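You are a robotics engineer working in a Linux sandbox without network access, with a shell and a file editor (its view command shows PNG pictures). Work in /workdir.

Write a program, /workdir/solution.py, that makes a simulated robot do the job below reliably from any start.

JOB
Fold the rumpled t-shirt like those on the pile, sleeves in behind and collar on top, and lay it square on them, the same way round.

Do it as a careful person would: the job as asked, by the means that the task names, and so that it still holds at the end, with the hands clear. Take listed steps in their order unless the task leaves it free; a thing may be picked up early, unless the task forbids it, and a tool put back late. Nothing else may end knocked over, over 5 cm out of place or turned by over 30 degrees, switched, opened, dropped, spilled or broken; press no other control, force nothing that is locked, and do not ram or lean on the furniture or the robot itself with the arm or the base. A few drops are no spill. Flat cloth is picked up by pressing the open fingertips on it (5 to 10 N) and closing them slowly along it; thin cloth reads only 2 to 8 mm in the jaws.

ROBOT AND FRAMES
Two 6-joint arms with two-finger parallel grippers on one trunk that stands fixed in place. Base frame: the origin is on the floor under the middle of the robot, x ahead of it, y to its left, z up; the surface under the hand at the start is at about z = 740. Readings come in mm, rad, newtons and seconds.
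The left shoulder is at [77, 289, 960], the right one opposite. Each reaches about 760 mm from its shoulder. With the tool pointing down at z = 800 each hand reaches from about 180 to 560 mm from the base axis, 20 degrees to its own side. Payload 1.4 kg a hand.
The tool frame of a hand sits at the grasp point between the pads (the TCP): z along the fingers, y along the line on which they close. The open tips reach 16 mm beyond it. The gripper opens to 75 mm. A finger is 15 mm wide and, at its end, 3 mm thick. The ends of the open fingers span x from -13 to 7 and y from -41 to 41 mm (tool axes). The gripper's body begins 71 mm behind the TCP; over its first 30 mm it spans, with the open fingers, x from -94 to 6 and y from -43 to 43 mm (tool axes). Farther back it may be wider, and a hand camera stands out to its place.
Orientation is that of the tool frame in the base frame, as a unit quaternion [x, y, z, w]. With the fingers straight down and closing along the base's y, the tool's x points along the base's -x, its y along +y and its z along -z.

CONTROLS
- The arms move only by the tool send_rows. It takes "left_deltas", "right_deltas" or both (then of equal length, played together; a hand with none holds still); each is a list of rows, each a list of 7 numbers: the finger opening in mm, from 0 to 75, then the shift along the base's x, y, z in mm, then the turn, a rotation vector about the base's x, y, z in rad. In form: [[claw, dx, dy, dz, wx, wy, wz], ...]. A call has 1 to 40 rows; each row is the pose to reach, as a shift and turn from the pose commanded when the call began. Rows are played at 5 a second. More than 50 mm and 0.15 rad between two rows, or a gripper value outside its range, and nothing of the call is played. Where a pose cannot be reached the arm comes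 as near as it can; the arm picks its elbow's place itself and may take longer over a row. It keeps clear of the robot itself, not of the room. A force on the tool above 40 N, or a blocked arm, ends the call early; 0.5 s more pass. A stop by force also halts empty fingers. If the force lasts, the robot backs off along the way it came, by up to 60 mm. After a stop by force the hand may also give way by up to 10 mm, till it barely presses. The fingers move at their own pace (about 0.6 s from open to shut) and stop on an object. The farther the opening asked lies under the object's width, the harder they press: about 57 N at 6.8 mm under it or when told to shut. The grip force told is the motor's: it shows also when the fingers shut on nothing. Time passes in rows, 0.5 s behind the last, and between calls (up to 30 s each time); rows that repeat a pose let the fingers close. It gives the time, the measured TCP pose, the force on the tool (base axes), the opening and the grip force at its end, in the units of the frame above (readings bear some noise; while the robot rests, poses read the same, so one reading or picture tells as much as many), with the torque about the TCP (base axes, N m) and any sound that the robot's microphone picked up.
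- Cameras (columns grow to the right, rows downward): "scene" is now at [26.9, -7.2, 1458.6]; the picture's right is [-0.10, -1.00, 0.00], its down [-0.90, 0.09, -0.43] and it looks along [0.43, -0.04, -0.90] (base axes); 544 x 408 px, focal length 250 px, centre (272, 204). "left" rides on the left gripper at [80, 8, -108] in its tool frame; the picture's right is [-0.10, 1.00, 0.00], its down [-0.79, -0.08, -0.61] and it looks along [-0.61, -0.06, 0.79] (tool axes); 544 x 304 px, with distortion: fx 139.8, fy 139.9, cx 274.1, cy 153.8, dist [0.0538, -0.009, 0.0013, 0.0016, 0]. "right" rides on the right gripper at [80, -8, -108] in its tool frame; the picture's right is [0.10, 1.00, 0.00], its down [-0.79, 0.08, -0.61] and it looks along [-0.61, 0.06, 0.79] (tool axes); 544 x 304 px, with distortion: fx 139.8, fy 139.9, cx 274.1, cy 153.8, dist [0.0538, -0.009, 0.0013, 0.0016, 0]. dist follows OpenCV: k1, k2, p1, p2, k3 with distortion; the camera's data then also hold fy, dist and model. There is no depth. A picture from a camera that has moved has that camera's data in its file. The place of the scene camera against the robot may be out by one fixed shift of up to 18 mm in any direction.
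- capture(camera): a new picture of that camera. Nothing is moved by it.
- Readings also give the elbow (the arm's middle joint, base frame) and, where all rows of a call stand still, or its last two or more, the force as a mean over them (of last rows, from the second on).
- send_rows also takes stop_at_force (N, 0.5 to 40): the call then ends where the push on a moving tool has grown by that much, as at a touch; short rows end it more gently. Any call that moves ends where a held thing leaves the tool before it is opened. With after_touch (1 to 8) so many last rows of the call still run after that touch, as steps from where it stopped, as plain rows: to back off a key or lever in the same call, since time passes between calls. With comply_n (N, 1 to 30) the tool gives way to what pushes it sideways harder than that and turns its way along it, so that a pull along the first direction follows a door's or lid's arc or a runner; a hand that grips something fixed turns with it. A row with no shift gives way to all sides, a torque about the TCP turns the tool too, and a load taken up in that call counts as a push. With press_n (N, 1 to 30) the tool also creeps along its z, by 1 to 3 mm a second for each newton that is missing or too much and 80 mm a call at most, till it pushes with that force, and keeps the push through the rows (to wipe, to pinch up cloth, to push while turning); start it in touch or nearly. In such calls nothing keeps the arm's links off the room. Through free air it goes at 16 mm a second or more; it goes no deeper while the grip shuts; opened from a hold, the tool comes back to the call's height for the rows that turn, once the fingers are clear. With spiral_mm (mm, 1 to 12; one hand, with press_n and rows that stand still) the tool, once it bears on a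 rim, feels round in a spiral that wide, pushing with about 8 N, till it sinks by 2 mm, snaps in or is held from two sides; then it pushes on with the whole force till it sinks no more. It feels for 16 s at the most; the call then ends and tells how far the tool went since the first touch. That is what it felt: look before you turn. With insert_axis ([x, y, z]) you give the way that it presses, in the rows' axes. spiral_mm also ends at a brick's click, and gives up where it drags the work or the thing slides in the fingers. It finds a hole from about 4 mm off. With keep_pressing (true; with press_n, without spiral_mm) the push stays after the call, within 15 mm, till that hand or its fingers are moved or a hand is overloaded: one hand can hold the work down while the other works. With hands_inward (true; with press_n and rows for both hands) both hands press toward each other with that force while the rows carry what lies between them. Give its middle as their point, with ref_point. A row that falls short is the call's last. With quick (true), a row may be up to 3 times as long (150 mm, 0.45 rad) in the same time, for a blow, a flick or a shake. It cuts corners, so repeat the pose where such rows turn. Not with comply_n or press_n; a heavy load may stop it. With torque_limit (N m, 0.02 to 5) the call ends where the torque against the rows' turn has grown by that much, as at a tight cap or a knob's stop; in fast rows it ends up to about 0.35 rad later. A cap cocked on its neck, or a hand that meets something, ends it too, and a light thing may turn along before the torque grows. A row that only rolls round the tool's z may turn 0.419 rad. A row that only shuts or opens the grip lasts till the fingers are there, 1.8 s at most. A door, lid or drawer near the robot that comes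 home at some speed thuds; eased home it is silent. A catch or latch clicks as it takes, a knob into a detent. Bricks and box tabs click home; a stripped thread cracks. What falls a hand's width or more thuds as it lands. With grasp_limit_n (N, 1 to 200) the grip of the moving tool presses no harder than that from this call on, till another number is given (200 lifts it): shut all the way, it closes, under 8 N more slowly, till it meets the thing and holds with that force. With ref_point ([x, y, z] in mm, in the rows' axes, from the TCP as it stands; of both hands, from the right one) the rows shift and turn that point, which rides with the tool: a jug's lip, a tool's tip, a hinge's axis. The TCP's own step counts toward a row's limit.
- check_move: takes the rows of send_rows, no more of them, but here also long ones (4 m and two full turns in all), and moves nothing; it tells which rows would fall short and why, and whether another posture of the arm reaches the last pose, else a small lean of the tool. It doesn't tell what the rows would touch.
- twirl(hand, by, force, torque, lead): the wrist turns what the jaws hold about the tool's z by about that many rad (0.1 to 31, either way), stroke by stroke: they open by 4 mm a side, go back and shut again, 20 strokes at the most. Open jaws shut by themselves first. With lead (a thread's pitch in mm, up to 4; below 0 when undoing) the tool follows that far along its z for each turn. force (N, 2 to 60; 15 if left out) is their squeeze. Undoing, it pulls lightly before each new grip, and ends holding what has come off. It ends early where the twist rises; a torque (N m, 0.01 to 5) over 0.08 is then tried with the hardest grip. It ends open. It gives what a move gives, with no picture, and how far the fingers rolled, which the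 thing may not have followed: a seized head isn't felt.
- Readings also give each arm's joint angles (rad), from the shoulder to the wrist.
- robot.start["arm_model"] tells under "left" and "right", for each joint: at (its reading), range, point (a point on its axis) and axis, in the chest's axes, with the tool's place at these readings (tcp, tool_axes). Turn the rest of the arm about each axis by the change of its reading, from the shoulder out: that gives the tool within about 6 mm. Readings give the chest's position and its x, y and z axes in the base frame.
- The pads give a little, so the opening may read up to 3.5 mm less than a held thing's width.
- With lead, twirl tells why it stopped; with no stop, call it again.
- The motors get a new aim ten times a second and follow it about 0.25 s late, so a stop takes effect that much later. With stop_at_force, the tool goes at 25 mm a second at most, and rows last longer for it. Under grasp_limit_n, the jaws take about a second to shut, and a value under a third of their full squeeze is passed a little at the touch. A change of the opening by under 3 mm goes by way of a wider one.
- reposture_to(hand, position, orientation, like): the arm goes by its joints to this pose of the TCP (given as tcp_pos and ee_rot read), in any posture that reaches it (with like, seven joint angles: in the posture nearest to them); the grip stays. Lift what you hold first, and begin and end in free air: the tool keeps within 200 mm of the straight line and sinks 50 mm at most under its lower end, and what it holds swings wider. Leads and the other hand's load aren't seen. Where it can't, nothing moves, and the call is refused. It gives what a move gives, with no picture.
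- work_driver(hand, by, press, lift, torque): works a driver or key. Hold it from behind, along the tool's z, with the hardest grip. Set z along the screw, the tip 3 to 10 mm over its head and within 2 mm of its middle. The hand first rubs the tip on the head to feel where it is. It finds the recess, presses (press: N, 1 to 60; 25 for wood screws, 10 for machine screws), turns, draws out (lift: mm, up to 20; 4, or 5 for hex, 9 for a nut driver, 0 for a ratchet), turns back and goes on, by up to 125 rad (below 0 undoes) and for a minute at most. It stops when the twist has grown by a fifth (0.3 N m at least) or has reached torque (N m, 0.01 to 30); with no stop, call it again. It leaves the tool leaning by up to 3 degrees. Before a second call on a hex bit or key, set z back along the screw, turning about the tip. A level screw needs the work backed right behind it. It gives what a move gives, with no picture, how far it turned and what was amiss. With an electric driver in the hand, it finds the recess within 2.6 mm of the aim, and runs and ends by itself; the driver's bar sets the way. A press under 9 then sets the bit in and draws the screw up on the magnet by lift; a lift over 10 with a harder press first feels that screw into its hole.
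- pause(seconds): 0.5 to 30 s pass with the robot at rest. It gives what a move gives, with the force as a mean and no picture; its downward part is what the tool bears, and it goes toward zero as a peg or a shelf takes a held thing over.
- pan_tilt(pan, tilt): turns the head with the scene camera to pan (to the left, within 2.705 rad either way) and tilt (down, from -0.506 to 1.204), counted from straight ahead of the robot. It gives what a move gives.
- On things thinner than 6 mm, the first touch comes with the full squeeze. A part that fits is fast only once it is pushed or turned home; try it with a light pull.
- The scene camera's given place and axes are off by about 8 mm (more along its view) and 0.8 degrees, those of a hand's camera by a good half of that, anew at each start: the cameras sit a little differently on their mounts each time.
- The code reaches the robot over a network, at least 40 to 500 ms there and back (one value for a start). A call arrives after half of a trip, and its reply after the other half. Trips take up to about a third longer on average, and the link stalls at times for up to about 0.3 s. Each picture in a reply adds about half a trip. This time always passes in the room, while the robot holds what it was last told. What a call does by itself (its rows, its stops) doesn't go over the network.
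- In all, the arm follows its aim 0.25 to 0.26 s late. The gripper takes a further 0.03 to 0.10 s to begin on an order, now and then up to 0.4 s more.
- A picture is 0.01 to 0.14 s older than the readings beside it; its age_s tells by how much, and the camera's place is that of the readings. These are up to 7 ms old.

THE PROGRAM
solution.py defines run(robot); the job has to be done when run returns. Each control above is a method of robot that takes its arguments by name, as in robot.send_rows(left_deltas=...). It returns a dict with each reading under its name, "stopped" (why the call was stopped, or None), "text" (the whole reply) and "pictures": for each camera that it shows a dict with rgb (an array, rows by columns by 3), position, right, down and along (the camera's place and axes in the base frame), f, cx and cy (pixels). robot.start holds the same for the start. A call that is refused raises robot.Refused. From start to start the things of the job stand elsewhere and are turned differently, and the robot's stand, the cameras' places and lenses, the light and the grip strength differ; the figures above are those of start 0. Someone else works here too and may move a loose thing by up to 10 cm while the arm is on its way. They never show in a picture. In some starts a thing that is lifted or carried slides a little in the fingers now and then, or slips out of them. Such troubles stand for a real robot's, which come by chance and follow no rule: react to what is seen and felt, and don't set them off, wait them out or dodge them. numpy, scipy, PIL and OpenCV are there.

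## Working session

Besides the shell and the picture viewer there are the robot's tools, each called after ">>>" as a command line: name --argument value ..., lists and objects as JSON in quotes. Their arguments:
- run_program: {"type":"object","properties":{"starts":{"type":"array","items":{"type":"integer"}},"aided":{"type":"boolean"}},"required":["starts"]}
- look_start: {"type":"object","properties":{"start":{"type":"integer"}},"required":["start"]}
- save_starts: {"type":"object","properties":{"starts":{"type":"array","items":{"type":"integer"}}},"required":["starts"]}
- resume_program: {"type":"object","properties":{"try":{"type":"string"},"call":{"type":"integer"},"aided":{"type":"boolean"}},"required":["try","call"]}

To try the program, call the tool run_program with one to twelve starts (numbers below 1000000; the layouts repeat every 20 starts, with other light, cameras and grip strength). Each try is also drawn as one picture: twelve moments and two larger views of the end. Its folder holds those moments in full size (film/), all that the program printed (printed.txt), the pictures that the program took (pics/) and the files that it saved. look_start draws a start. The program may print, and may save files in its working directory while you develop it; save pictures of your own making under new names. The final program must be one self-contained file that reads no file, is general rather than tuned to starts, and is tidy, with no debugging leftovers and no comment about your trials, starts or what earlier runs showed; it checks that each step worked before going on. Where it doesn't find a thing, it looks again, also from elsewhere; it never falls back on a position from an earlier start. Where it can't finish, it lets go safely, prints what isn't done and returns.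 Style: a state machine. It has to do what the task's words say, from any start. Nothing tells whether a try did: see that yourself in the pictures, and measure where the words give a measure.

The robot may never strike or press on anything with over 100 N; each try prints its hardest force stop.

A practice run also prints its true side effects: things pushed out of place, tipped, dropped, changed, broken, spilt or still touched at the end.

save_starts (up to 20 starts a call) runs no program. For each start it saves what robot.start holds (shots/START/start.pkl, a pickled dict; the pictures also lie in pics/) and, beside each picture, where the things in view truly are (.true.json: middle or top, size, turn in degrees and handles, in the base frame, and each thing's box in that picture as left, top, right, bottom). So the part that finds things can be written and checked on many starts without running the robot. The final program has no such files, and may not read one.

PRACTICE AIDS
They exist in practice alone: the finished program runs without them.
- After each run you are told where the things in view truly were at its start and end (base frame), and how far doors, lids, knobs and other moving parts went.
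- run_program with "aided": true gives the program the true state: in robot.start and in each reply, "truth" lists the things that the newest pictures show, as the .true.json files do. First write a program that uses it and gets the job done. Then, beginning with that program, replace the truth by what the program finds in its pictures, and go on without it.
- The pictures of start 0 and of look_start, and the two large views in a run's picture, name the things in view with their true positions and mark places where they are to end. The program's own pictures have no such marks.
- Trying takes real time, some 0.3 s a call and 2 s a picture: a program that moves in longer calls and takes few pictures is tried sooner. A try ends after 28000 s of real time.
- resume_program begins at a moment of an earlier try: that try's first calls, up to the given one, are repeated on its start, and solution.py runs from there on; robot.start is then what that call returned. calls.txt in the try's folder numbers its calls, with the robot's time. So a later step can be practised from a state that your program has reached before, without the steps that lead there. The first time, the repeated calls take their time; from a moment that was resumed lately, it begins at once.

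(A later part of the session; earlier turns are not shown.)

```bash
cd /workdir && grep -h NOTE runs/025_start*/log.txt runs/024_start*/log.txt | cut -c1-420; cat runs/025_start57/log.txt | cut -c1-260
```

```text
  NOTE ['left hand out of reach, approached as far as the arm can: row 17 (row 17: joint 6 at its end (1 is at the shoulder); short by 19.0 mm and 0.017 rad)']
  NOTE ['stopped in row 17 (left hand): the held thing left the tool; the commanded pose is now the measured one']
  NOTE ['stopped in row 17 (right hand): the held thing left the tool; the commanded pose is now the measured one']
  NOTE ["left hand out of reach, approached as far as the arm can: row 3 (row 3: the arm would meet the robot's body; short by 6.0 mm and 0.0 rad)"]
  NOTE ['stopped in row 18 (right hand): the force on the tool passed its limit at 40 N (the readings are from after the stop); the commanded pose is now the measured one']
  NOTE ['stopped in row 16 (right hand): the force on the tool passed its limit at 40 N (the readings are from after the stop); the commanded pose is now the measured one']
  NOTE ["left hand out of reach, approached as far as the arm can: row 4 (row 4: the arm would meet the robot's body; short by 8.0 mm and 0.0 rad)"]
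  NOTE ['stopped in row 18 (right hand): the force on the tool passed its limit at 50 N (the readings are from after the stop); the commanded pose is now the measured one']
  NOTE ['stopped in row 9 (right hand): the held thing left the tool; the commanded pose is now the measured one']
  NOTE ['stopped in row 16 (left hand): the held thing left the tool; the commanded pose is now the measured one']
  NOTE ['stopped in row 17 (right hand): the held thing left the tool; the commanded pose is now the measured one']
  NOTE ['stopped in row 18 (right hand): the force on the tool passed its limit at 40 N (the readings are from after the stop); the commanded pose is now the measured one']
VAR 5 {'brush': 0, 'lean': 1.05, 'rin': 11, 'rlow': 3, 'sweep': 40}
  truth [[698, 103, 742], [569, -316, 742], [277, -30, 741], [329, -37, 751]] neck [370, 207, 747] top 791.0 corners [[739, -114, 745], [413, 275, 758], [266, -27, 751], [569, -316, 742]] centre [453.0, 25.0, 753.0]
  PILE [([422, -514, 769], 1.0), ([428, -522, 749], -2.0)]
LOOK [ 428.3 -523.8] -0.01 t 4.5
mounts {'left': array([3., 1., 2.]), 'right': array([-3.5,  1. ,  5. ])}
  truth [[698, 103, 742], [569, -316, 742], [277, -30, 741], [329, -37, 751]] neck [370, 207, 747] top 791.0 corners [[739, -114, 745], [413, 275, 758], [266, -27, 751], [569, -316, 742]] centre [453.0, 25.0, 753.0]
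  PILE [([422, -514, 769], 1.0), ([428, -522, 749], -2.0)]
  moved 0.0
  PILE [([422, -514, 769], 1.0), ([428, -522, 749], -2.0)]
  reg l [0. 0.] [-7.8  0.4] 1.0
  PILE [([422, -514, 769], 1.0), ([428, -522, 749], -2.0)]
  reg r [-5.6  0.4] [ 8. -7.] 1.0
  CAMLOW left 748 [682.9  66.3 755. ]
press l [682  66 755] err [-2  2  2] F [0 0 1] open 60.0 0.0
press r [ 571 -279  755] err [-2  0  3] F [-3  0  0] open 60.0 0.1
  CAMLOW left 748 [682.9  66.3 755. ]
closed l [698  55 752] err [0 0 0] F [-9  2  8] open 3.1 59.8
closed r [ 571 -273  741] err [0 0 0] F [1 1 9] open 3.4 60.0
  CAMLOW left 750 [682.9  66.3 775. ]
up l [682  66 775] err [ -9   5 -19] F [ 9 -3 -1] open 3.1 59.6
up r [ 571 -279  775] err [ 0 -1 -8] F [-2  0 -1] open 3.3 60.5
  PILE [([422, -514, 769], 1.0), ([428, -522, 749], -2.0)]
  PILE [([422, -514, 769], 1.0), ([428, -522, 749], -2.0)]
  truth [[278, 233, 753], [303, -226, 746], [756, -197, 763], [699, 237, 748]] neck [579, -45, 742] top 781.0 corners [[768, -259, 754], [685, 254, 752], [244, 217, 751], [254, -225, 751]] centre [527.0, -7.0, 749.0]
  PILE [([422, -514, 769], 1.0), ([428, -522, 749], -2.0)]
LOOK [ 428.3 -523.9] -0.01 t 44.8
  reg l [-1.5 -0.6] [-1.2 -2.5] 1.0
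  reg r [ 5.5 -5. ] [ 5.4 -9.9] 1.0
waist [250.5 -10. ] 0.05 1.6 {'left': 200.0, 'right': 247.0} 255 [413.9 -19.5]
  truth [[278, 233, 753], [303, -226, 746], [756, -197, 763], [699, 237, 748]] neck [579, -45, 742] top 781.0 corners [[768, -259, 754], [685, 254, 752], [244, 217, 751], [254, -225, 751]] centre [527.0, -7.0, 749.0]
  PILE [([422, -514, 769], 1.0), ([428, -522, 749], -2.0)]
  moved 0.0
  PILE [([422, -514, 769], 1.0), ([428, -522, 749], -2.0)]
  reg l [-1.4 -1.9] [-2.9  1.8] 1.0
  PILE [([422, -514, 769], 1.0), ([428, -522, 749], -2.0)]
  reg r [ 5.2 -6.7] [ 5.  -7.2] 1.0
press l [518 164 755] err [-20  11 -14] F [ 6  0 13] open 59.8 0.1
press r [ 509 -202  755] err [-1 -7 -1] F [-1 -1  1] open 60.0 0.2
closed l [498 168 740] err [0 0 0] F [-6  1  7] open 3.6 54.7
closed r [ 505 -203  740] err [0 0 0] F [5 2 9] open 4.0 45.8
up l [518 164 775] err [-1  4 -8] F [ 9 -1 -1] open 3.4 54.2
up r [ 509 -202  775] err [  3   0 -10] F [ 0  0 -2] open 4.0 45.2
hang l [ 680  -86 1180] err [-4 -3 -8] F [-11   3  -1] open 3.4 54.4
hang r [ 294 -214 1180] err [10 -4  1] F [ 4  1 -1] open 4.0 45.4
hang span 406
  GAP 16 [3 1 9] [651.1 354.9 827. ] [255. 266. 827.]
  truth [[701, 160, 742], [312, 5, 742], [333, 37, 758], [708, 268, 741]] neck [580, 52, 744] top 802.0 corners [[711, 128, 748], [636, 400, 747], [245, 271, 750], [309, -5, 747]] centre [502.0, 199.0, 751.0]
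  PILE [([422, -514, 769], 1.0), ([428, -522, 749], -2.0)]
LOOK [ 428.3 -523.9] -0.01 t 89.2
STROKE -1 -59 0.25 199 -> [ 475.7 -338.4] -1.0
push0 r [ 361 -696  752] err [ 4 -2 -4] F [-4  5  0] open 0.0 42.8
push1 r [ 326 -352  754] err [-2 -6 -7] F [-3  0  0] open 0.0 43.0
  truth [[701, 160, 742], [312, 5, 742], [333, 37, 758], [708, 268, 741]] neck [580, 52, 744] top 802.0 corners [[711, 128, 748], [636, 400, 747], [245, 271, 750], [309, -5, 747]] centre [502.0, 199.0, 751.0]
  PILE [([491, -337, 769], -57.0), ([480, -340, 749], -60.0)]
LOOK [ 493.6 -343.8] -1.0 t 106.5
halved [478.7 339.3] -1.31 stray 1.5 print 126 collar [328.  36.] -0.27 3.1 chest 201 seams [214.0, 254.0]
  truth [[701, 160, 742], [312, 5, 742], [333, 37, 758], [708, 268, 741]] neck [580, 52, 744] top 802.0 corners [[711, 128, 748], [636, 400, 747], [245, 271, 750], [309, -5, 747]] centre [502.0, 199.0, 751.0]
  PILE [([491, -337, 769], -57.0), ([480, -340, 749], -60.0)]
  moved 0.0
  PILE [([491, -337, 769], -57.0), ([480, -340, 749], -60.0)]
  reg l [-1.9 -2.5] [ 5.4 -6.7] 1.0
  PILE [([491, -337, 769], -57.0), ([480, -340, 749], -60.0)]
  reg r [ 4.5 -5.5] [ -6.5 -14.1] 0.86
press l [350 282 755] err [ 0  5 -7] F [-1  0  4] open 65.5 0.1
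press r [444  60 755] err [ 1 -5 -3] F [0 0 2] open 74.8 0.1
  NOTE ['stopped in row 17 (right hand): the held thing left the tool; the commanded pose is now the measured one']
stop l [357 280 747] err [0 0 0] F [0 0 6] open 5.7 23.2
stop r [450  69 744] err [0 0 0] F [0 0 2] open 12.3 0.0
  CAMLOW left 768 [357.9 280.8 747.7]
closed l [358 280 747] err [0 0 0] F [-3 -1  5] open 4.6 55.3
closed r [451  70 745] err [0 0 0] F [-7 -5  2] open 6.1 43.8
up l [350 282 810] err [ 3  0 -2] F [ 0  0 -3] open 4.6 55.0
up r [444  60 810] err [ 0  0 -5] F [-2 -1 -2] open 6.1 43.8
hang l [ 340 -257 1289] err [ 0  2 -6] F [ 0 -1  1] open 4.0 51.8
hang r [ 485 -458 1286] err [-1 -3 -5] F [-3  4 -4] open 6.1 43.1
laid l [ 303 -281  805] err [4 4 1] F [0 7 4] open 4.0 51.8
laid r [ 448 -482  802] err [-2  0 -4] F [0 1 1] open 6.0 43.3
  truth [[674, -417, 780], [553, -413, 780], [585, -335, 787], [562, -395, 781]] neck [550, -507, 782] top 828.0 corners [[699, -412, 801], [561, -139, 783], [305, -249, 783], [451, -547, 817]] centre [502.0, -332.0, 791.0]
  PILE [([491, -337, 769], -57.0), ([480, -340, 749], -60.0)]
PACKET Packet(far=array([14.1, 24.1]), beyond=array([12.9, 27.8, -5.4,  1.9]), creases=9.238433837890625, shift=array([ 29.8, -12. ])) with [-151.1   16. ] [4. 4.]
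hang l [ 324 -232 1289] err [  0   0 -12] F [ 3 -5  6] open 4.0 51.8
hang r [ 469 -433 1286] err [  0  -4 -11] F [ 0  0 -1] open 6.0 43.0
laid l [ 287 -255  805] err [0 4 0] F [0 0 3] open 4.0 51.7
laid r [ 432 -456  802] err [-4  0 -5] F [0 0 2] open 6.0 42.1
  truth [[638, -401, 781], [532, -388, 783], [568, -312, 797], [551, -377, 780]] neck [534, -477, 784] top 828.0 corners [[677, -392, 781], [529, -123, 795], [285, -225, 779], [424, -518, 812]] centre [480.0, -308.0, 791.0]
  PILE [([491, -337, 769], -57.0), ([480, -340, 749], -60.0)]
PACKET Packet(far=array([ 9.3, 20.2]), beyond=array([-20.4,  22.6,  -4.6,   2. ]), creases=4.912455081939697, shift=array([ -2.7, -15.4])) with [-181.3   16. ] [ -5.9 -10.8]
hang l [ 325 -234 1289] err [  2   0 -10] F [ 0  0 -3] open 3.9 51.1
hang r [ 470 -435 1286] err [  0  -5 -11] F [ 2 -4  4] open 5.8 42.1
laid l [ 288 -257  805] err [1 3 1] F [0 1 3] open 3.9 51.0
laid r [ 433 -458  802] err [-4 -1 -5] F [0 1 2] open 5.8 41.8
  truth [[629, -407, 781], [534, -390, 787], [570, -314, 791], [548, -386, 780]] neck [537, -481, 784] top 828.0 corners [[687, -378, 789], [523, -126, 791], [287, -228, 780], [427, -523, 813]] centre [483.0, -311.0, 791.0]
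  PILE [([491, -337, 769], -57.0), ([480, -340, 749], -60.0)]
PACKET Packet(far=array([ 8.8, 18.5]), beyond=array([-15.9,  23.6,  -5.6,   0.9]), creases=4.638899803161621, shift=array([ -1.5, -15.7])) with [-179.   16.] [-12.4 -22.8]
  NOTE ["left hand out of reach, approached as far as the arm can: row 3 (row 3: the arm would meet the robot's body; short by 6.0 mm and 0.0 rad)"]
stop l [ 269 -271  814] err [0 0 0] F [-1  7  0] open 23.8 0.1
stop r [ 400 -480  867] err [ 10   0 -61] F [ 0  1 -2] open 23.8 0.1
  PILE [([491, -337, 769], -57.0), ([480, -340, 749], -60.0)]
  PILE [([491, -337, 769], -57.0), ([480, -340, 749], -60.0)]
  truth [[629, -407, 781], [534, -390, 787], [570, -314, 791], [548, -386, 780]] neck [538, -480, 781] top 816.0 corners [[687, -378, 789], [525, -125, 790], [280, -234, 782], [426, -528, 784]] centre [483.0, -310.0, 790.0]
  PILE [([491, -337, 769], -57.0), ([480, -340, 749], -60.0)]
FINAL Packet(far=array([ 9.7, 18.5]), beyond=array([-23.7,  24.2,   5.8,   2.6]), creases=4.447454929351807, shift=array([ -2.1, -15. ]))
STROKE 1 -117 0.15 199 -> [ 427.9 -523.5] -0.01
  NOTE ['stopped in row 18 (right hand): the force on the tool passed its limit at 40 N (the readings are from after the stop); the commanded pose is now the measured one']
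stop l [ 230  560 1009] err [-4  5 -2] F [0 0 0] open 72.9 0.1
stop r [ 594 -134  743] err [0 0 0] F [0 0 0] open 0.0 0.1
push0 r [ 594 -134  743] err [0 0 0] F [0 0 0] open 0.0 0.1
push1 r [ 306 -375  754] err [-7  8 -2] F [3 1 0] open 0.0 42.7
  truth [[545, -391, 781], [494, -472, 787], [437, -412, 791], [496, -458, 780]] neck [581, -501, 781] top 820.0 corners [[585, -622, 780], [539, -326, 788], [247, -387, 795], [254, -651, 783]] centre [402.0, -491.0, 790.0]
  PILE [([429, -494, 769], 11.0), ([433, -490, 749], 8.0)]
STACK [ 434.4 -503.1] 0.2 334 272 home [ 428.3 -523.9] -0.01
```

```bash
cd /workdir && cat dev/lay.py dev/stage.py dev/sum.sh dev/mock.py dev/lib.py dev/ed.py dev/hands.py; python3 dev/lay.py 025 1
```

```text
import sys,re,glob,numpy as np
num=lambda s:[float(x) for x in re.findall(r'-?\d+\.?\d*',s.replace('float64',''))]
f=lambda v:','.join(str(int(round(x))) for x in v)
for d in sorted(glob.glob(f'/workdir/runs/{sys.argv[1]}_*'),key=lambda p:int(p.split('start')[-1])):
    P=None;k=d.split('start')[-1]
    for l in open(d+'/log.txt'):
        if l.startswith('VAR'): print(k,re.sub("[ ':{}]",'',l[4:-1]),end=' ')
        if l.startswith('halved'): n=num(l);print('pf',int(n[4]),'L',f(n[5:7]),end=' ')
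        if l.startswith(('FAIL','  NOTE')): print(re.sub(r".*\((left|right) hand\): the",r'\1',l.strip())[:45],end=' ')
        if l.startswith('  PILE'): P=num(l)[:4]
        if l.startswith('  truth'): T=num(l)
        if P is None: continue
        a=np.radians(P[3]);R=np.array([[np.cos(a),np.sin(a)],[-np.sin(a),np.cos(a)]]);loc=lambda p:f(R@(np.array(p[:2])-P[:2]))
        if l.startswith('laid l'): n=num(l);L=loc(np.add(n[:2],n[3:5]))
        if l.startswith('laid r'): n=num(l);Rr=loc(np.add(n[:2],n[3:5]));o=n[9]
        if l.startswith('PACKET') and len(sys.argv)>2: n=num(l);print('\n   held L',L,'R',Rr,o,'neck',loc(T[12:14]),'far',f(n[:2]),'bey',f(n[2:6]),'cr',f(n[6:7]),'sh',f(n[7:9]),end='')
        if l.startswith('FINAL'):
            n=num(l);print('\n   FINAL neck',loc(T[12:14]),'hem',loc(T[0:2]),loc(T[3:5]),'slv',loc(T[6:8]),loc(T[9:11]),'top',int(T[15]),'corn',*sorted(loc(T[16+3*i:18+3*i]) for i in range(4)),'far',f(n[:2]),'bey',f(n[2:6]),'cr',f(n[6:7]),'sh',f(n[7:9]),end=' ')
    print()
# stage.py RUN what [-k starts]: plan views of the picture taken at a stage (by the PIC lines of the log)
import sys;sys.path.insert(0,'/workdir/dev')
from vis import *
import re
run,what=sys.argv[1:3];ks=sys.argv[3].split(',') if len(sys.argv)>3 else None;ims=[]
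for d in sorted(glob.glob(f'/workdir/runs/{run}_*'),key=lambda p:int(p.split('start')[-1])):
    if ks and d.split('start')[-1] not in ks: continue
    ps=sorted(glob.glob(d+'/pics/*_scene.png'));i=0;hits=[]
    for l in open(d+'/log.txt'):
        if l.startswith('  truth') or l.startswith('  pic'): i+=1
        if l.startswith(what): hits.append(i)
    r,z,s={'waist':((150,950,-350,450),742,0.44),'halved':((150,850,-200,500),745,0.5)}.get(what,((240,780,-610,-70),800,0.65))
    for i in hits if len(sys.argv)>4 else hits[-1:]:
        im=ortho(load(ps[i]),z=z,xr=r[:2],yr=r[2:],s=s);cv2.putText(im,os.path.basename(d)+' '+os.path.basename(ps[i])[:3],(30,im.shape[0]-5),0,0.5,(0,255,255));ims.append(im)
cv2.imwrite(f'/workdir/view/{what}.png',tile(ims,4))
for d in $(ls -d /workdir/runs/$1_* | sort -V); do echo -n "${d##*start}: "; grep -E "$2" $d/log.txt | sed -E 's/(\.[0-9]{2})[0-9]+/\1/g; s/np.float64//g; s/array//g; s/ +/ /g' | cut -c1-${3:-170} | paste -s -d'|'; done; date
# replays the scene pictures of an earlier run by state, to check reach, jumps and gaps
import os,pickle,json,sys,importlib.util,glob,numpy as np
sys.path.insert(0,'/workdir/dev')
from vis import load
from scipy.spatial.transform import Rotation as R
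class Robot:
    class Refused(Exception): pass
    def __init__(s,k):
        s.start=pickle.load(open(f'/workdir/shots/{k}/start.pkl','rb'));s.t=0;s.now=dict(s.start);s.S=sorted(glob.glob(f'/workdir/runs/017_start{k}/pics/*scene.png'));s.n={}
    def send_rows(s,**k):
        for h in('left','right'):
            if h+'_deltas' in k:
                a=np.array([[0]*7]+k[h+'_deltas']);d=np.linalg.norm(np.diff(a[:,1:4],axis=0),axis=1).max();n=len(a)-1
                if d>(150 if k.get('quick') else 50): print('TOO FAST',d)
                s.now[h+'_tcp_pos']=list(s.now[h+'_tcp_pos']+a[-1,1:4]);s.now[h+'_ee_rot']=list((R.from_rotvec(a[-1,4:])*R.from_quat(s.now[h+'_ee_rot'])).as_quat());s.now[h+'_opening']=max(5,a[-1,0])
        s.t+=n*0.2+0.5
        return {**s.now,'time_s':round(s.t,1)}
    def capture(s,camera):
        if camera!='scene': return s.now
        f=sys._getframe()
        while f.f_back.f_code.co_name!='run': f=f.f_back
        st=f.f_code.co_name;i=s.n[st]=s.n.get(st,-1)+1
        L=dict(survey=[1],spread=[1,4],halve=[4,6],fetch_pile=[8],take_up=[8],brush_sleeve=[8],lay_on_pile=[-2],inspect=[-2],return_pile=[-1,1]).get(st,[-2])
        return {**s.now,'pictures':{'scene':load(s.S[L[min(i,len(L)-1)]])}}
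    def __getattr__(s,n): return lambda **k:s.now
for k in sys.argv[1:]:
    sp=importlib.util.spec_from_file_location('s','/workdir/solution.py');m=importlib.util.module_from_spec(sp);sys.modules['s']=m;sp.loader.exec_module(m)
    look=m.Skills.look
    def look2(s):
        p=s.pile;look(s)
        if sys._getframe(1).f_code.co_name=='fetch_pile':
            s.pile=p
    m.Skills.look=look2;lay=m.Job.lay_on_pile
    def lay_on_pile(s):
        if os.environ.get('P'): x,y,a=eval(os.environ['P']);s.pile=m.Box(np.array([x,y],float),a,372,286)
        return lay(s)
    m.Job.lay_on_pile=lay_on_pile
    r=Robot(int(k));m.run(r);print('TIME',r.t)
import sys,os;sys.path.insert(0,'/workdir/dev');os.environ['MOCK']='1'
from vis import *
import re
exec(''.join(open(f'/workdir/dev/{n}.py').read() for n in 'arms sight shapes dbg'.split()))
num=lambda s:[float(x) for x in re.findall(r'-?\d+\.?\d*',s.replace('float64',''))]
def stages(run,what):
    for d in sorted(glob.glob(f'/workdir/runs/{run}_*'),key=lambda p:int(p.split('start')[-1])):
        ps=sorted(glob.glob(d+'/pics/*_scene.png'));i=0;T=E=None
        for l in open(d+'/log.txt'):
            if l.startswith(('  truth','  pic')): i+=1;T=num(l)
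            if l.startswith('LOOK'): E=num(l)[:3]
            if l.startswith(what): yield os.path.basename(d),ps[i],T,Box(np.array(E[:2]),E[2],372,286)
def sub(f,a,b):
    s=open(f).read(); assert s.count(a)==1,(f,a,s.count(a)); open(f,'w').write(s.replace(a,b))
def between(f,a,b,new):
    s=open(f).read(); i=s.index(a); j=s.index(b,i) if b else len(s); open(f,'w').write(s[:i]+new+s[j:])
# hands.py RUN cam index [starts]: the index-th (from the end) picture of a hand camera
import sys;sys.path.insert(0,'/workdir/dev')
from vis import *
run,cam,i=sys.argv[1:4];ks=sys.argv[4].split(',') if len(sys.argv)>4 else None;ims=[]
for d in sorted(glob.glob(f'/workdir/runs/{run}_*'),key=lambda p:int(p.split('start')[-1])):
    if ks and d.split('start')[-1] not in ks: continue
    p=sorted(glob.glob(d+f'/pics/*_{cam}.png'))[int(i)];im=cv2.imread(p)[:250,72:472].copy() if cam!='scene' else cv2.imread(p)[30:330,120:520].copy()
    cv2.putText(im,os.path.basename(d),(5,15),0,0.5,(0,255,255));ims.append(im)
cv2.imwrite('/workdir/view/hands.png',tile(ims,4))
52 12brush0,lean1.05,rin11,rlow3,sweep40 pf 135 L 346,20 
   held L -167,191 R -6,-3 5.8 neck 164,-24 far 18,12 bey -16,20,-8,2 cr 5 sh 20,-24
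   held L -180,-129 R 72,-120 5.5 neck 148,-20 far 3,4 bey -34,8,-8,2 cr 5 sh 3,-23
   FINAL neck 149,-19 hem 108,63 90,-3 slv 34,88 20,-14 top 820 corn -191,118 -198,-132 129,-142 135,125 far 3,4 bey -34,9,-6,2 cr 5 sh 3,-24 
53 6brush0,lean1.05,rin11,rlow3,sweep40 pf 164 L 389,4 
   held L -181,-122 R 78,-124 5.6 neck 172,-23 far 1,3 bey 8,7,-5,18 cr 5 sh 24,-17
   held L -188,-113 R 73,-115 5.2 neck 167,-12 far -1,6 bey 4,12,-5,8 cr 5 sh 21,-6
   FINAL neck 168,-11 hem 96,13 64,-49 slv 39,-87 44,-25 top 822 corn -169,129 -191,-127 127,-144 165,128 far 0,6 bey 4,12,-4,10 cr 5 sh 18,-4 
54 5brush0,lean1.05,rin11,rlow3,sweep40 pf 154 L 370,12 
   held L -178,-126 R 89,-123 5.2 neck 163,2 far -4,-7 bey -16,-1,-8,2 cr 6 sh 21,2
   FINAL neck 163,4 hem 89,23 74,-57 slv 48,15 23,-13 top 818 corn -181,-152 -192,121 140,-143 162,127 far -6,-7 bey -18,-2,-7,5 cr 6 sh 18,1 
55 15brush1,lean0.6,rin4,rlow0,sweep40 pf 156 L 380,12 pf 159 L 379,20 NOTE ['left hand out of reach, approached as  FAIL take_up an arm fell short 
56 19brush0,lean1.05,rin11,rlow3,sweep40 left held thing left the tool; the commanded  pf 143 L 362,22 
   held L -164,-127 R 95,-117 5.0 neck 168,-26 far 4,7 bey -19,8,-11,-1 cr 6 sh 23,-11
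   held L -178,-128 R 81,-117 4.8 neck 156,-26 far 1,5 bey -27,6,-10,-2 cr 7 sh 7,-12
   FINAL neck 157,-25 hem 128,75 75,20 slv 37,80 43,-30 top 816 corn -179,129 -191,-131 140,-149 142,148 far 0,4 bey -27,5,-8,0 cr 8 sh 7,-10 
57 5brush0,lean1.05,rin11,rlow3,sweep40 pf 126 L 328,36 right held thing left the tool; the commanded 
   held L -151,-122 R 97,-117 6.0 neck 175,-43 far 14,24 bey 13,28,-5,2 cr 9 sh 30,-12
   held L -183,-124 R 65,-118 6.0 neck 141,-40 far 9,20 bey -20,23,-5,2 cr 5 sh -3,-15
   held L -180,-124 R 69,-118 5.8 neck 146,-40 far 9,18 bey -16,24,-6,1 cr 5 sh -2,-16NOTE ["left hand out of reach, approached as  
   FINAL neck 146,-38 hem 134,78 68,7 slv 24,79 72,21 top 816 corn -159,144 -201,-121 125,-159 141,142 far 10,18 bey -24,24,6,3 cr 4 sh -2,-15 right force on the tool passed its limit at 4 
58 19brush0,lean0.6,rin4,rlow0,sweep40 pf 132 L 346,36 
   held L -152,-121 R 97,-121 4.9 neck 173,-28 far 7,9 bey 5,12,-1,7 cr 5 sh 28,-3
   held L -180,-119 R 74,-121 4.8 neck 151,-27 far 2,2 bey -16,4,-2,6 cr 4 sh 5,-3
   FINAL neck 151,-26 hem 116,46 62,4 slv 44,44 40,-44 top 823 corn -177,128 -213,-115 125,-146 148,132 far 3,2 bey -16,5,5,7 cr 4 sh 4,-2 
59 2brush0,lean0.6,rin4,rlow0,sweep40 pf 158 L 360,30 
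   held L -184,-119 R 60,-127 5.0 neck 144,-33 far 5,-16 bey -35,10,-3,0 cr 6 sh 8,-28
   held L -176,-118 R 68,-128 4.5 neck 151,-29 far 2,-13 bey -32,4,-10,0 cr 6 sh 17,-28
   held L -179,-119 R 64,-127 4.2 neck 150,-30 far 5,-10 bey -31,8,-8,-1 cr 6 sh 12,-27
   FINAL neck 152,-28 hem 89,45 52,0 slv 39,44 28,-9 top 826 corn -175,143 -205,-123 127,-155 135,116 far 6,-10 bey -28,8,-6,13 cr 5 sh 13,-26 
60 5brush1,lean1.05,rin11,rlow3,sweep40 pf 135 L 357,12 pf 143 L 363,18 
   held L -151,263 R 2,65 4.0 neck 172,3 far 9,6 bey 6,14,-6,2 cr 7 sh 42,-3
   held L -199,-118 R 52,-109 3.6 neck 139,10 far 6,6 bey -28,11,9,1 cr 6 sh 6,-1
   FINAL neck 140,13 hem 63,21 44,32 slv 5,103 4,-7 top 823 corn -202,131 -210,-125 126,132 137,-83 far 5,1 bey -25,8,4,7 cr 6 sh 5,-2 
61 2brush1,lean1.05,rin11,rlow3,sweep40 right force on the tool passed its limit at 4 pf 132 L 333,36 pf 143 L 333,36 
   held L -163,-113 R 86,-116 4.6 neck 153,-13 far 18,22 bey -7,28,-1,2 cr 6 sh 24,6
   held L -180,-114 R 69,-116 4.4 neck 140,-13 far 15,14 bey -24,22,-2,1 cr 7 sh 7,4
   held L -178,-115 R 72,-116 4.1 neck 140,-11 far 11,14 bey -26,16,-4,1 cr 7 sh 14,2NOTE ["left hand out of reach, approached as  
   FINAL neck 141,-10 hem 99,42 41,30 slv -16,90 65,38 top 831 corn -171,130 -207,-117 124,-119 129,141 far 12,15 bey -24,17,-2,3 cr 7 sh 12,4 right force on the tool passed its limit at 5 right held thing left the tool; the commanded 
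62 13brush0,lean1.05,rin11,rlow3,sweep40 pf 145 L 359,18 
   held L -160,-128 R 88,-123 5.0 neck 162,-28 far 0,8 bey 4,12,-6,4 cr 6 sh 17,-14
   FINAL neck 162,-28 hem 121,34 85,-32 slv 49,60 67,3 top 819 corn -152,123 -194,-117 132,-153 157,128 far -1,8 bey 3,11,-4,4 cr 7 sh 15,-13 
63 12brush1,lean1.05,rin11,rlow3,sweep40 pf 147 L 357,20 pf 151 L 358,12 
   held L -157,-124 R 97,-122 5.5 neck 172,-15 far -12,-6 bey 7,-5,-6,5 cr 6 sh 34,-8
   held L -180,-124 R 73,-120 5.2 neck 152,-13 far -3,3 bey -9,4,-4,5 cr 5 sh 6,-9
   FINAL neck 151,-14 hem 113,28 59,-62 slv 36,26 54,-17 top 816 corn -175,127 -210,-122 112,-150 143,129 far -2,2 bey -10,4,4,14 cr 6 sh 0,-5 
```

```bash
cd /workdir && for r in 024 025; do for d in $(ls -d runs/${r}_* | sort -V); do echo -n "${d##*start} "; grep -E "^LOOK" $d/log.txt | sed -n '1p;$p' | cut -c5-26 | tr '\n' ' '; grep -E "^laid l" $d/log.txt | tail -1 | cut -c1-40 | tr '\n' ' '; grep -E "^STROKE" $d/log.txt | cut -d'>' -f1 | cut -c7- | tr '\n' '|'; grep -E "^STACK" $d/log.txt | tail -1 | cut -c6-28; done; done; grep -hE "^push" runs/025_*/log.txt runs/024_*/log.txt | cut -c1-62 | paste - - 
```

```text
40  [ 497.4 -526.2] -0.06  [ 554.  -336.6] -0.99 laid l [ 360 -281  805] err [ 0 11 -3] F  -1 -40 0.36 197 -| 1 -124 0.25 202 -| [ 505.7 -513.2] 0.03 3
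41  [ 428.7 -552.7] -0.09  [ 496.8 -341.7] -1.06 laid l [ 320 -265  805] err [ 0  8 -2] F  -1 -31 0.32 227 -| 1 -119 0.26 230 -| [ 434.3 -527.2] 0.0 31
42  [ 437.6 -549.4] 0.05   [ 497.5 -344.8] -1.02 laid l [ 299 -268  805] err [-3  5  1] F  -1 -47 0.29 224 -| 1 -121 0.2 223 -| [ 441.7 -549.3] 0.06 3
43  [ 392.2 -486.6] -0.06  [ 484.5 -351.4] -1.08 laid l [ 295 -269  805] err [0 2 3] F [0  -1 -96 0.02 176 -| 1 -107 -0.03 170 -| [ 410.3 -500.7] -0.13 
44  [ 505.5 -545.6] -0.19  [ 566.1 -365.1] -1.03 laid l [ 369 -280  805] err [5 3 2] F [1  -1 -12 0.42 214 -| 1 -130 0.3 193 -| [ 505.5 -532.2] 0.02 3
45  [ 451.  -526.3] 0.23   [ 493.1 -329.4] -1.01 laid l [ 313 -267  805] err [ 0  8 -1] F  -1 -84 0.22 203 -| 1 -135 0.17 214 -| [ 460.7 -520.4] 0.31 3
46  [ 437.7 -535.3] 0.02   [ 503.8 -340.5] -0.95 laid l [ 293 -268  805] err [ 2  6 -1] F  -1 -52 0.29 209 -| 1 -106 0.13 213 -| [ 439.4 -527. ] 0.09 3
47  [ 489.  -527.7] -0.16  [ 543.4 -343.8] -0.99 laid l [ 343 -250  805] err [ 2 12 -1] F  -1 -24 0.41 197 -| 1 -127 0.29 196 -| [ 498.6 -536. ] 0.01 3
48  [ 490.6 -539.6] -0.06  [ 541.6 -355.8] -1.01 laid l [ 332 -309  805] err [11  5  4] F  -1 -34 0.37 211 -| 1 -133 0.27 196 -| [ 498.4 -539.9] 0.05 3
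49  [ 462.  -473.8] -0.14  [ 518.8 -359.3] -0.96 laid l [ 324 -314  805] err [ 9 -2 13] F  -1 -69 0.34 143 -| 1 -131 0.09 131 -| [ 466.9 -468.9] -0.02 
50  [ 407.3 -423.9] -0.13  [ 488.4 -330.9] -1.09 laid l [ 309 -230  805] err [ 0 13 -5] F  1 55 0.01 28 -| -1 -87 0.07 142 -| 1 -126 -0.1 127 -| [ 426.7 -426.5] -0.09 
51  [ 463.7 -544. ] -0.01  [ 517.2 -352.9] -1.03 laid l [ 322 -296  805] err [7 6 1] F [-  -1 -39 0.35 216 -| 1 -131 0.24 206 -| [ 471.7 -544. ] 0.11 3
52  [ 505.5 -488.8] -0.12  [ 553.5 -350. ] -1.02 laid l [ 365 -283  805] err [1 4 2] F [0  -1 -58 0.35 158 -| 1 -154 0.25 149 -| [ 513.4 -487.7] -0.0 3
53  [ 450.9 -513.3] 0.07   [ 498.6 -357.6] -1.02 laid l [ 293 -281  805] err [ 3 10  0] F  -1 -69 0.29 186 -| 1 -146 0.17 170 -| [ 455.1 -515.8] 0.16 3
54  [ 472.9 -549.9] 0.02   [ 524.4 -350.2] -1.02 laid l [ 323 -283  805] err [-1  7  0] F  -1 -38 0.35 223 -| 1 -130 0.25 215 -| [ 478.7 -546.4] 0.14 3
55  [ 441.3 -635.7] -0.12  [ 509.3 -357.5] -1.05  -1 5 0.42 307 -|56  [ 477.5 -506.5] -0.09  [ 540.8 -349.7] -0.99 laid l [ 318 -288  805] err [-4 -2  3] F  -1 -49 0.36 176 -| 1 -123 0.16 173 -| [ 489.5 -496.9] -0.1 3
57  [ 428.3 -523.8] -0.01  [ 493.6 -343.8] -1.0  laid l [ 288 -257  805] err [1 3 1] F [0  -1 -59 0.25 199 -| 1 -117 0.15 199 -| [ 434.4 -503.1] 0.2 33
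58  [ 523.  -577.8] 0.1 t  [ 568.3 -341.3] -0.99 laid l [ 349 -244  805] err [ 0 10 -3] F  -1 -33 0.36 249 -| 1 -123 0.27 250 -| [ 532.9 -593.7] 0.21 3
59  [ 391.1 -560. ] 0.07   [ 488.7 -334.4] -1.08 laid l [ 318 -234  805] err [ 1 11 -3] F  -1 -66 0.1 248 -| 1 -97 0.1 259 -| [ 400.9 -544.5] 0.11 3
60  [ 521.1 -536.5] -0.06  [ 569.9 -336.7] -0.98 laid l [ 340 -246  805] err [ 5  8 -2] F  -1 -28 0.42 206 -| 1 -130 0.3 210 -| [ 522.7 -537.1] 0.05 3
61  [ 471.8 -585.4] -0.09  [ 529.  -340.1] -0.93 laid l [ 303 -258  805] err [ 2  9 -1] F  -1 -9 0.41 257 -| 1 -104 0.28 258 -| 1 -78 0.24 186 -| [ 468.7 -585.3] 0.08 3
62  [ 427.5 -558. ] 0.04   [ 498.7 -352.2] -1.03 laid l [ 314 -277  805] err [-1  6  3] F  -1 -47 0.26 235 -| 1 -113 0.16 228 -| [ 424.3 -565.1] 0.14 3
63  [ 382.7 -518.5] -0.07  [ 487.5 -358.5] -1.1  laid l [ 297 -240  805] err [7 4 3] F [0  -1 -74 0.06 210 -| 1 -97 0.01 199 -| [ 399.8 -537.1] 0.01 3
push0 r [ 436 -669  752] err [ 1 -1 -3] F [-5  5  1] open 0.0 	push1 r [ 404 -368  754] err [-5 -6 -8] F [ 2 -2  0] open 0.0 
push0 r [ 638 -131  752] err [-2 -4 -8] F [-7 -3  7] open 0.0 	push1 r [ 381 -339  754] err [ -4   1 -13] F [ 3  2 -2] open 0
push0 r [ 379 -707  752] err [ 0 -1 -5] F [-5  6  1] open 0.0 	push1 r [ 318 -361  754] err [-3 -5 -8] F [ 3 -3  0] open 0.0 
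push0 r [ 563 -145  752] err [-5 -5 -8] F [-6 -1  1] open 0.0 	push1 r [ 280 -393  754] err [  0   0 -10] F [ 1  1 -2] open 0
push0 r [ 430 -740  752] err [ 1 -2 -3] F [0 0 2] open 0.0 40.	push1 r [ 364 -385  754] err [-1 -7 -8] F [ 2 -2 -1] open 0.0 
push0 r [ 606 -150  752] err [-9 -8 -8] F [-3  0  3] open 0.0 	push1 r [ 333 -419  754] err [ -8   1 -11] F [1 2 2] open 0.0 
push0 r [ 384 -796  752] err [ 0  0 -3] F [0 0 8] open 0.0 39.	push1 r [ 333 -400  754] err [-4 -6 -8] F [ 0 -2  0] open 0.0 
push0 r [ 392 -694  752] err [-3  1  1] F [0 0 1] open 0.0 41.	push1 r [ 349 -380  754] err [-3 -3 -3] F [ 2 -2 -1] open 0.0 
push0 r [ 607 -157  752] err [ -9 -10  -5] F [-7 -1 12] open 0	push1 r [ 348 -368  754] err [ 17  14 -11] F [ 3 10 12] open 0
push0 r [ 361 -696  752] err [ 4 -2 -4] F [-4  5  0] open 0.0 	push1 r [ 326 -352  754] err [-2 -6 -7] F [-3  0  0] open 0.0 
push0 r [ 594 -134  743] err [0 0 0] F [0 0 0] open 0.0 0.1	push1 r [ 306 -375  754] err [-7  8 -2] F [3 1 0] open 0.0 42.
push0 r [ 490 -732  752] err [-1 -2 -2] F [ 0 -1  5] open 0.0 	push1 r [ 398 -358  754] err [-3 -8 -7] F [ 3 -2 -1] open 0.0 
push0 r [ 636 -113  752] err [-8 -7 -6] F [-9 -2 12] open 0.0 	push1 r [ 374 -422  754] err [ -9   0 -12] F [-2  3  4] open 0
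push0 r [ 358 -729  752] err [-1  0 -4] F [-3  6  4] open 0.0 	push1 r [ 347 -335  754] err [-3 -8 -7] F [-4  0  1] open 0.0 
push0 r [ 623 -143  752] err [ -8 -10  -3] F [-7 -1 15] open 0	push1 r [ 304 -409  754] err [34 34 -9] F [ 6 18 20] open 0.0 
push0 r [ 469 -711  752] err [ 1 -2  1] F [-2  0  9] open 0.0 	push1 r [ 402 -382  754] err [-2 -7 -9] F [ 2 -1 -2] open 0.0 
push0 r [ 636 -123  752] err [-5 -7 -3] F [-11  -3   9] open 0	push1 r [ 390 -383  754] err [ -5   2 -10] F [2 3 0] open 0.0 
push0 r [ 430 -749  753] err [0 0 0] F [ 6 -6  2] open 0.0 0.1	push1 r [ 367 -381  754] err [-9 -3 -3] F [ 2 -2 -1] open 0.0 
push0 r [ 588 -135  747] err [0 0 0] F [2 1 4] open 0.0 36.9	push1 r [ 492 -195  750] err [0 0 0] F [-4 -1  0] open 0.0 42.
push0 r [ 482 -181  752] err [-9  0  3] F [0 0 1] open 0.0 41.	push1 r [ 385 -418  754] err [-10   8  -3] F [ 0  2 -2] open 0
push0 r [ 395 -729  752] err [ 2 -2 -5] F [-5  7  0] open 0.0 	push1 r [ 345 -360  754] err [-2 -9 -7] F [ 2 -2  0] open 0.0 
push0 r [ 604 -153  752] err [-8 -9 -7] F [-5 -1  5] open 0.0 	push1 r [ 315 -413  754] err [ -5   1 -12] F [1 1 0] open 0.0 
push0 r [ 302 -675  752] err [ 0  0 -3] F [0 0 1] open 0.0 40.	push1 r [ 328 -329  754] err [-2 -5 -6] F [-5 -1  2] open 0.0 
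push0 r [ 612 -170  752] err [-3 -8 -4] F [0 0 2] open 0.0 40.	push1 r [ 301 -354  754] err [ 0  0 -8] F [ 2  2 -1] open 0.0 
push0 r [ 456 -713  752] err [1 0 0] F [-4  3 10] open 0.0 43.	push1 r [ 405 -385  754] err [-3 -7 -9] F [ 2 -3 -1] open 0.0 
push0 r [ 646 -141  752] err [-8 -6 -4] F [-7 -1 13] open 0.0 	push1 r [ 394 -387  754] err [ -5   4 -12] F [1 5 3] open 0.0 
push0 r [ 398 -727  752] err [-1 -3 -2] F [-5  7  6] open 0.0 	push1 r [ 361 -378  754] err [-3 -6 -9] F [ 1 -2  0] open 0.0 
push0 r [ 611 -141  752] err [-9 -6 -4] F [-8 -2  7] open 0.0 	push1 r [ 334 -398  754] err [  2  25 -10] F [ 3 13 17] open 0
push0 r [ 398 -723  752] err [ 2 -4 -3] F [-2  3  2] open 0.0 	push1 r [ 336 -362  754] err [-1 -9 -6] F [ 2 -1 -1] open 0.0 
push0 r [ 589 -140  752] err [-4 -7 -8] F [-9 -2  3] open 0.0 	push1 r [ 308 -408  754] err [ -4   2 -11] F [0 2 0] open 0.0 
push0 r [ 282 -664  752] err [ 0 -1 -2] F [-1  0  2] open 0.0 	push1 r [ 310 -331  754] err [-3 -6 -6] F [-2  0  0] open 0.0 
push0 r [ 595 -174  752] err [ 0 -1 -9] F [-7 -1  1] open 0.0 	push1 r [ 292 -343  754] err [ 5  6 -9] F [ 1  3 -1] open 0.0 
push0 r [ 460 -712  752] err [ 0 -1 -4] F [-6  5  0] open 0.0 	push1 r [ 423 -394  754] err [-3 -6 -8] F [ 2 -3 -1] open 0.0 
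push0 r [ 656 -150  752] err [-3 -1 -1] F [-8 -1  1] open 0.0 	push1 r [ 407 -375  754] err [-5  6 -5] F [ 2  1 -1] open 0.0 
push0 r [ 425 -727  752] err [ 0  0 -2] F [-1  2  3] open 0.0 	push1 r [ 338 -343  754] err [-3 -7 -6] F [-3  0  1] open 0.0 
push0 r [ 590 -122  752] err [-9 -7 -7] F [-1  0  4] open 0.0 	push1 r [ 301 -425  754] err [ -8  -1 -10] F [-2  3  1] open 0
push0 r [ 378 -709  752] err [ 0 -4 -5] F [-4  7  0] open 0.0 	push1 r [ 324 -356  754] err [-2 -7 -9] F [ 1 -3  0] open 0.0 
push0 r [ 579 -138  752] err [ -7 -11  -6] F [-8 -1  6] open 0	push1 r [ 316 -388  754] err [  3  15 -10] F [ 3 10 14] open 0
push0 r [ 434 -673  752] err [ 0  0 -4] F [-5  4  1] open 0.0 	push1 r [ 393 -360  754] err [-3 -5 -8] F [ 3 -2 -1] open 0.0 
push0 r [ 623 -109  752] err [-7 -6 -4] F [-8 -2  7] open 0.0 	push1 r [ 383 -341  754] err [ -9   1 -12] F [2 3 2] open 0.0 
push0 r [ 421 -723  752] err [ 3 -3 -6] F [-4  6  1] open 0.0 	push1 r [ 367 -388  754] err [-3 -8 -9] F [ 2 -3  0] open 0.0 
push0 r [ 601 -153  752] err [ -1  -8 -11] F [-8 -1  3] open 0	push1 r [ 341 -398  754] err [ -2   4 -11] F [2 2 0] open 0.0 
push0 r [ 362 -645  752] err [ 0 -2 -2] F [-1  0  1] open 0.0 	push1 r [ 338 -354  754] err [-3 -6 -8] F [ 2 -2 -2] open 0.0 
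push0 r [ 589 -149  752] err [-4 -1  0] F [-7 -2  1] open 0.0 	push1 r [ 344 -319  754] err [-4  4 -3] F [ 2  1 -1] open 0.0 
push0 r [ 499 -228  752] err [-1 -6 -3] F [-1  0  3] open 0.0 	push1 r [ 500 -308  754] err [ 4  0 -4] F [-4  0  1] open 0.0 
push0 r [ 284 -591  752] err [ 0 -3 -3] F [0 0 0] open 0.0 43.	push1 r [ 330 -316  754] err [-2 -6 -7] F [-3  0  2] open 0.0 
push0 r [ 594 -121  752] err [0 0 0] F [5 2 3] open 0.0 43.2	push1 r [ 313 -249  754] err [-2  5 -1] F [2 2 0] open 0.0 44.
push0 r [ 424 -734  752] err [ 0  1 -3] F [-2  2  0] open 0.0 	push1 r [ 362 -388  754] err [-3 -4 -6] F [ 2 -2 -1] open 0.0 
push0 r [ 606 -158  752] err [-3 -3 -6] F [-4 -1  0] open 0.0 	push1 r [ 332 -414  754] err [ -2   3 -11] F [1 1 0] open 0.0 
```

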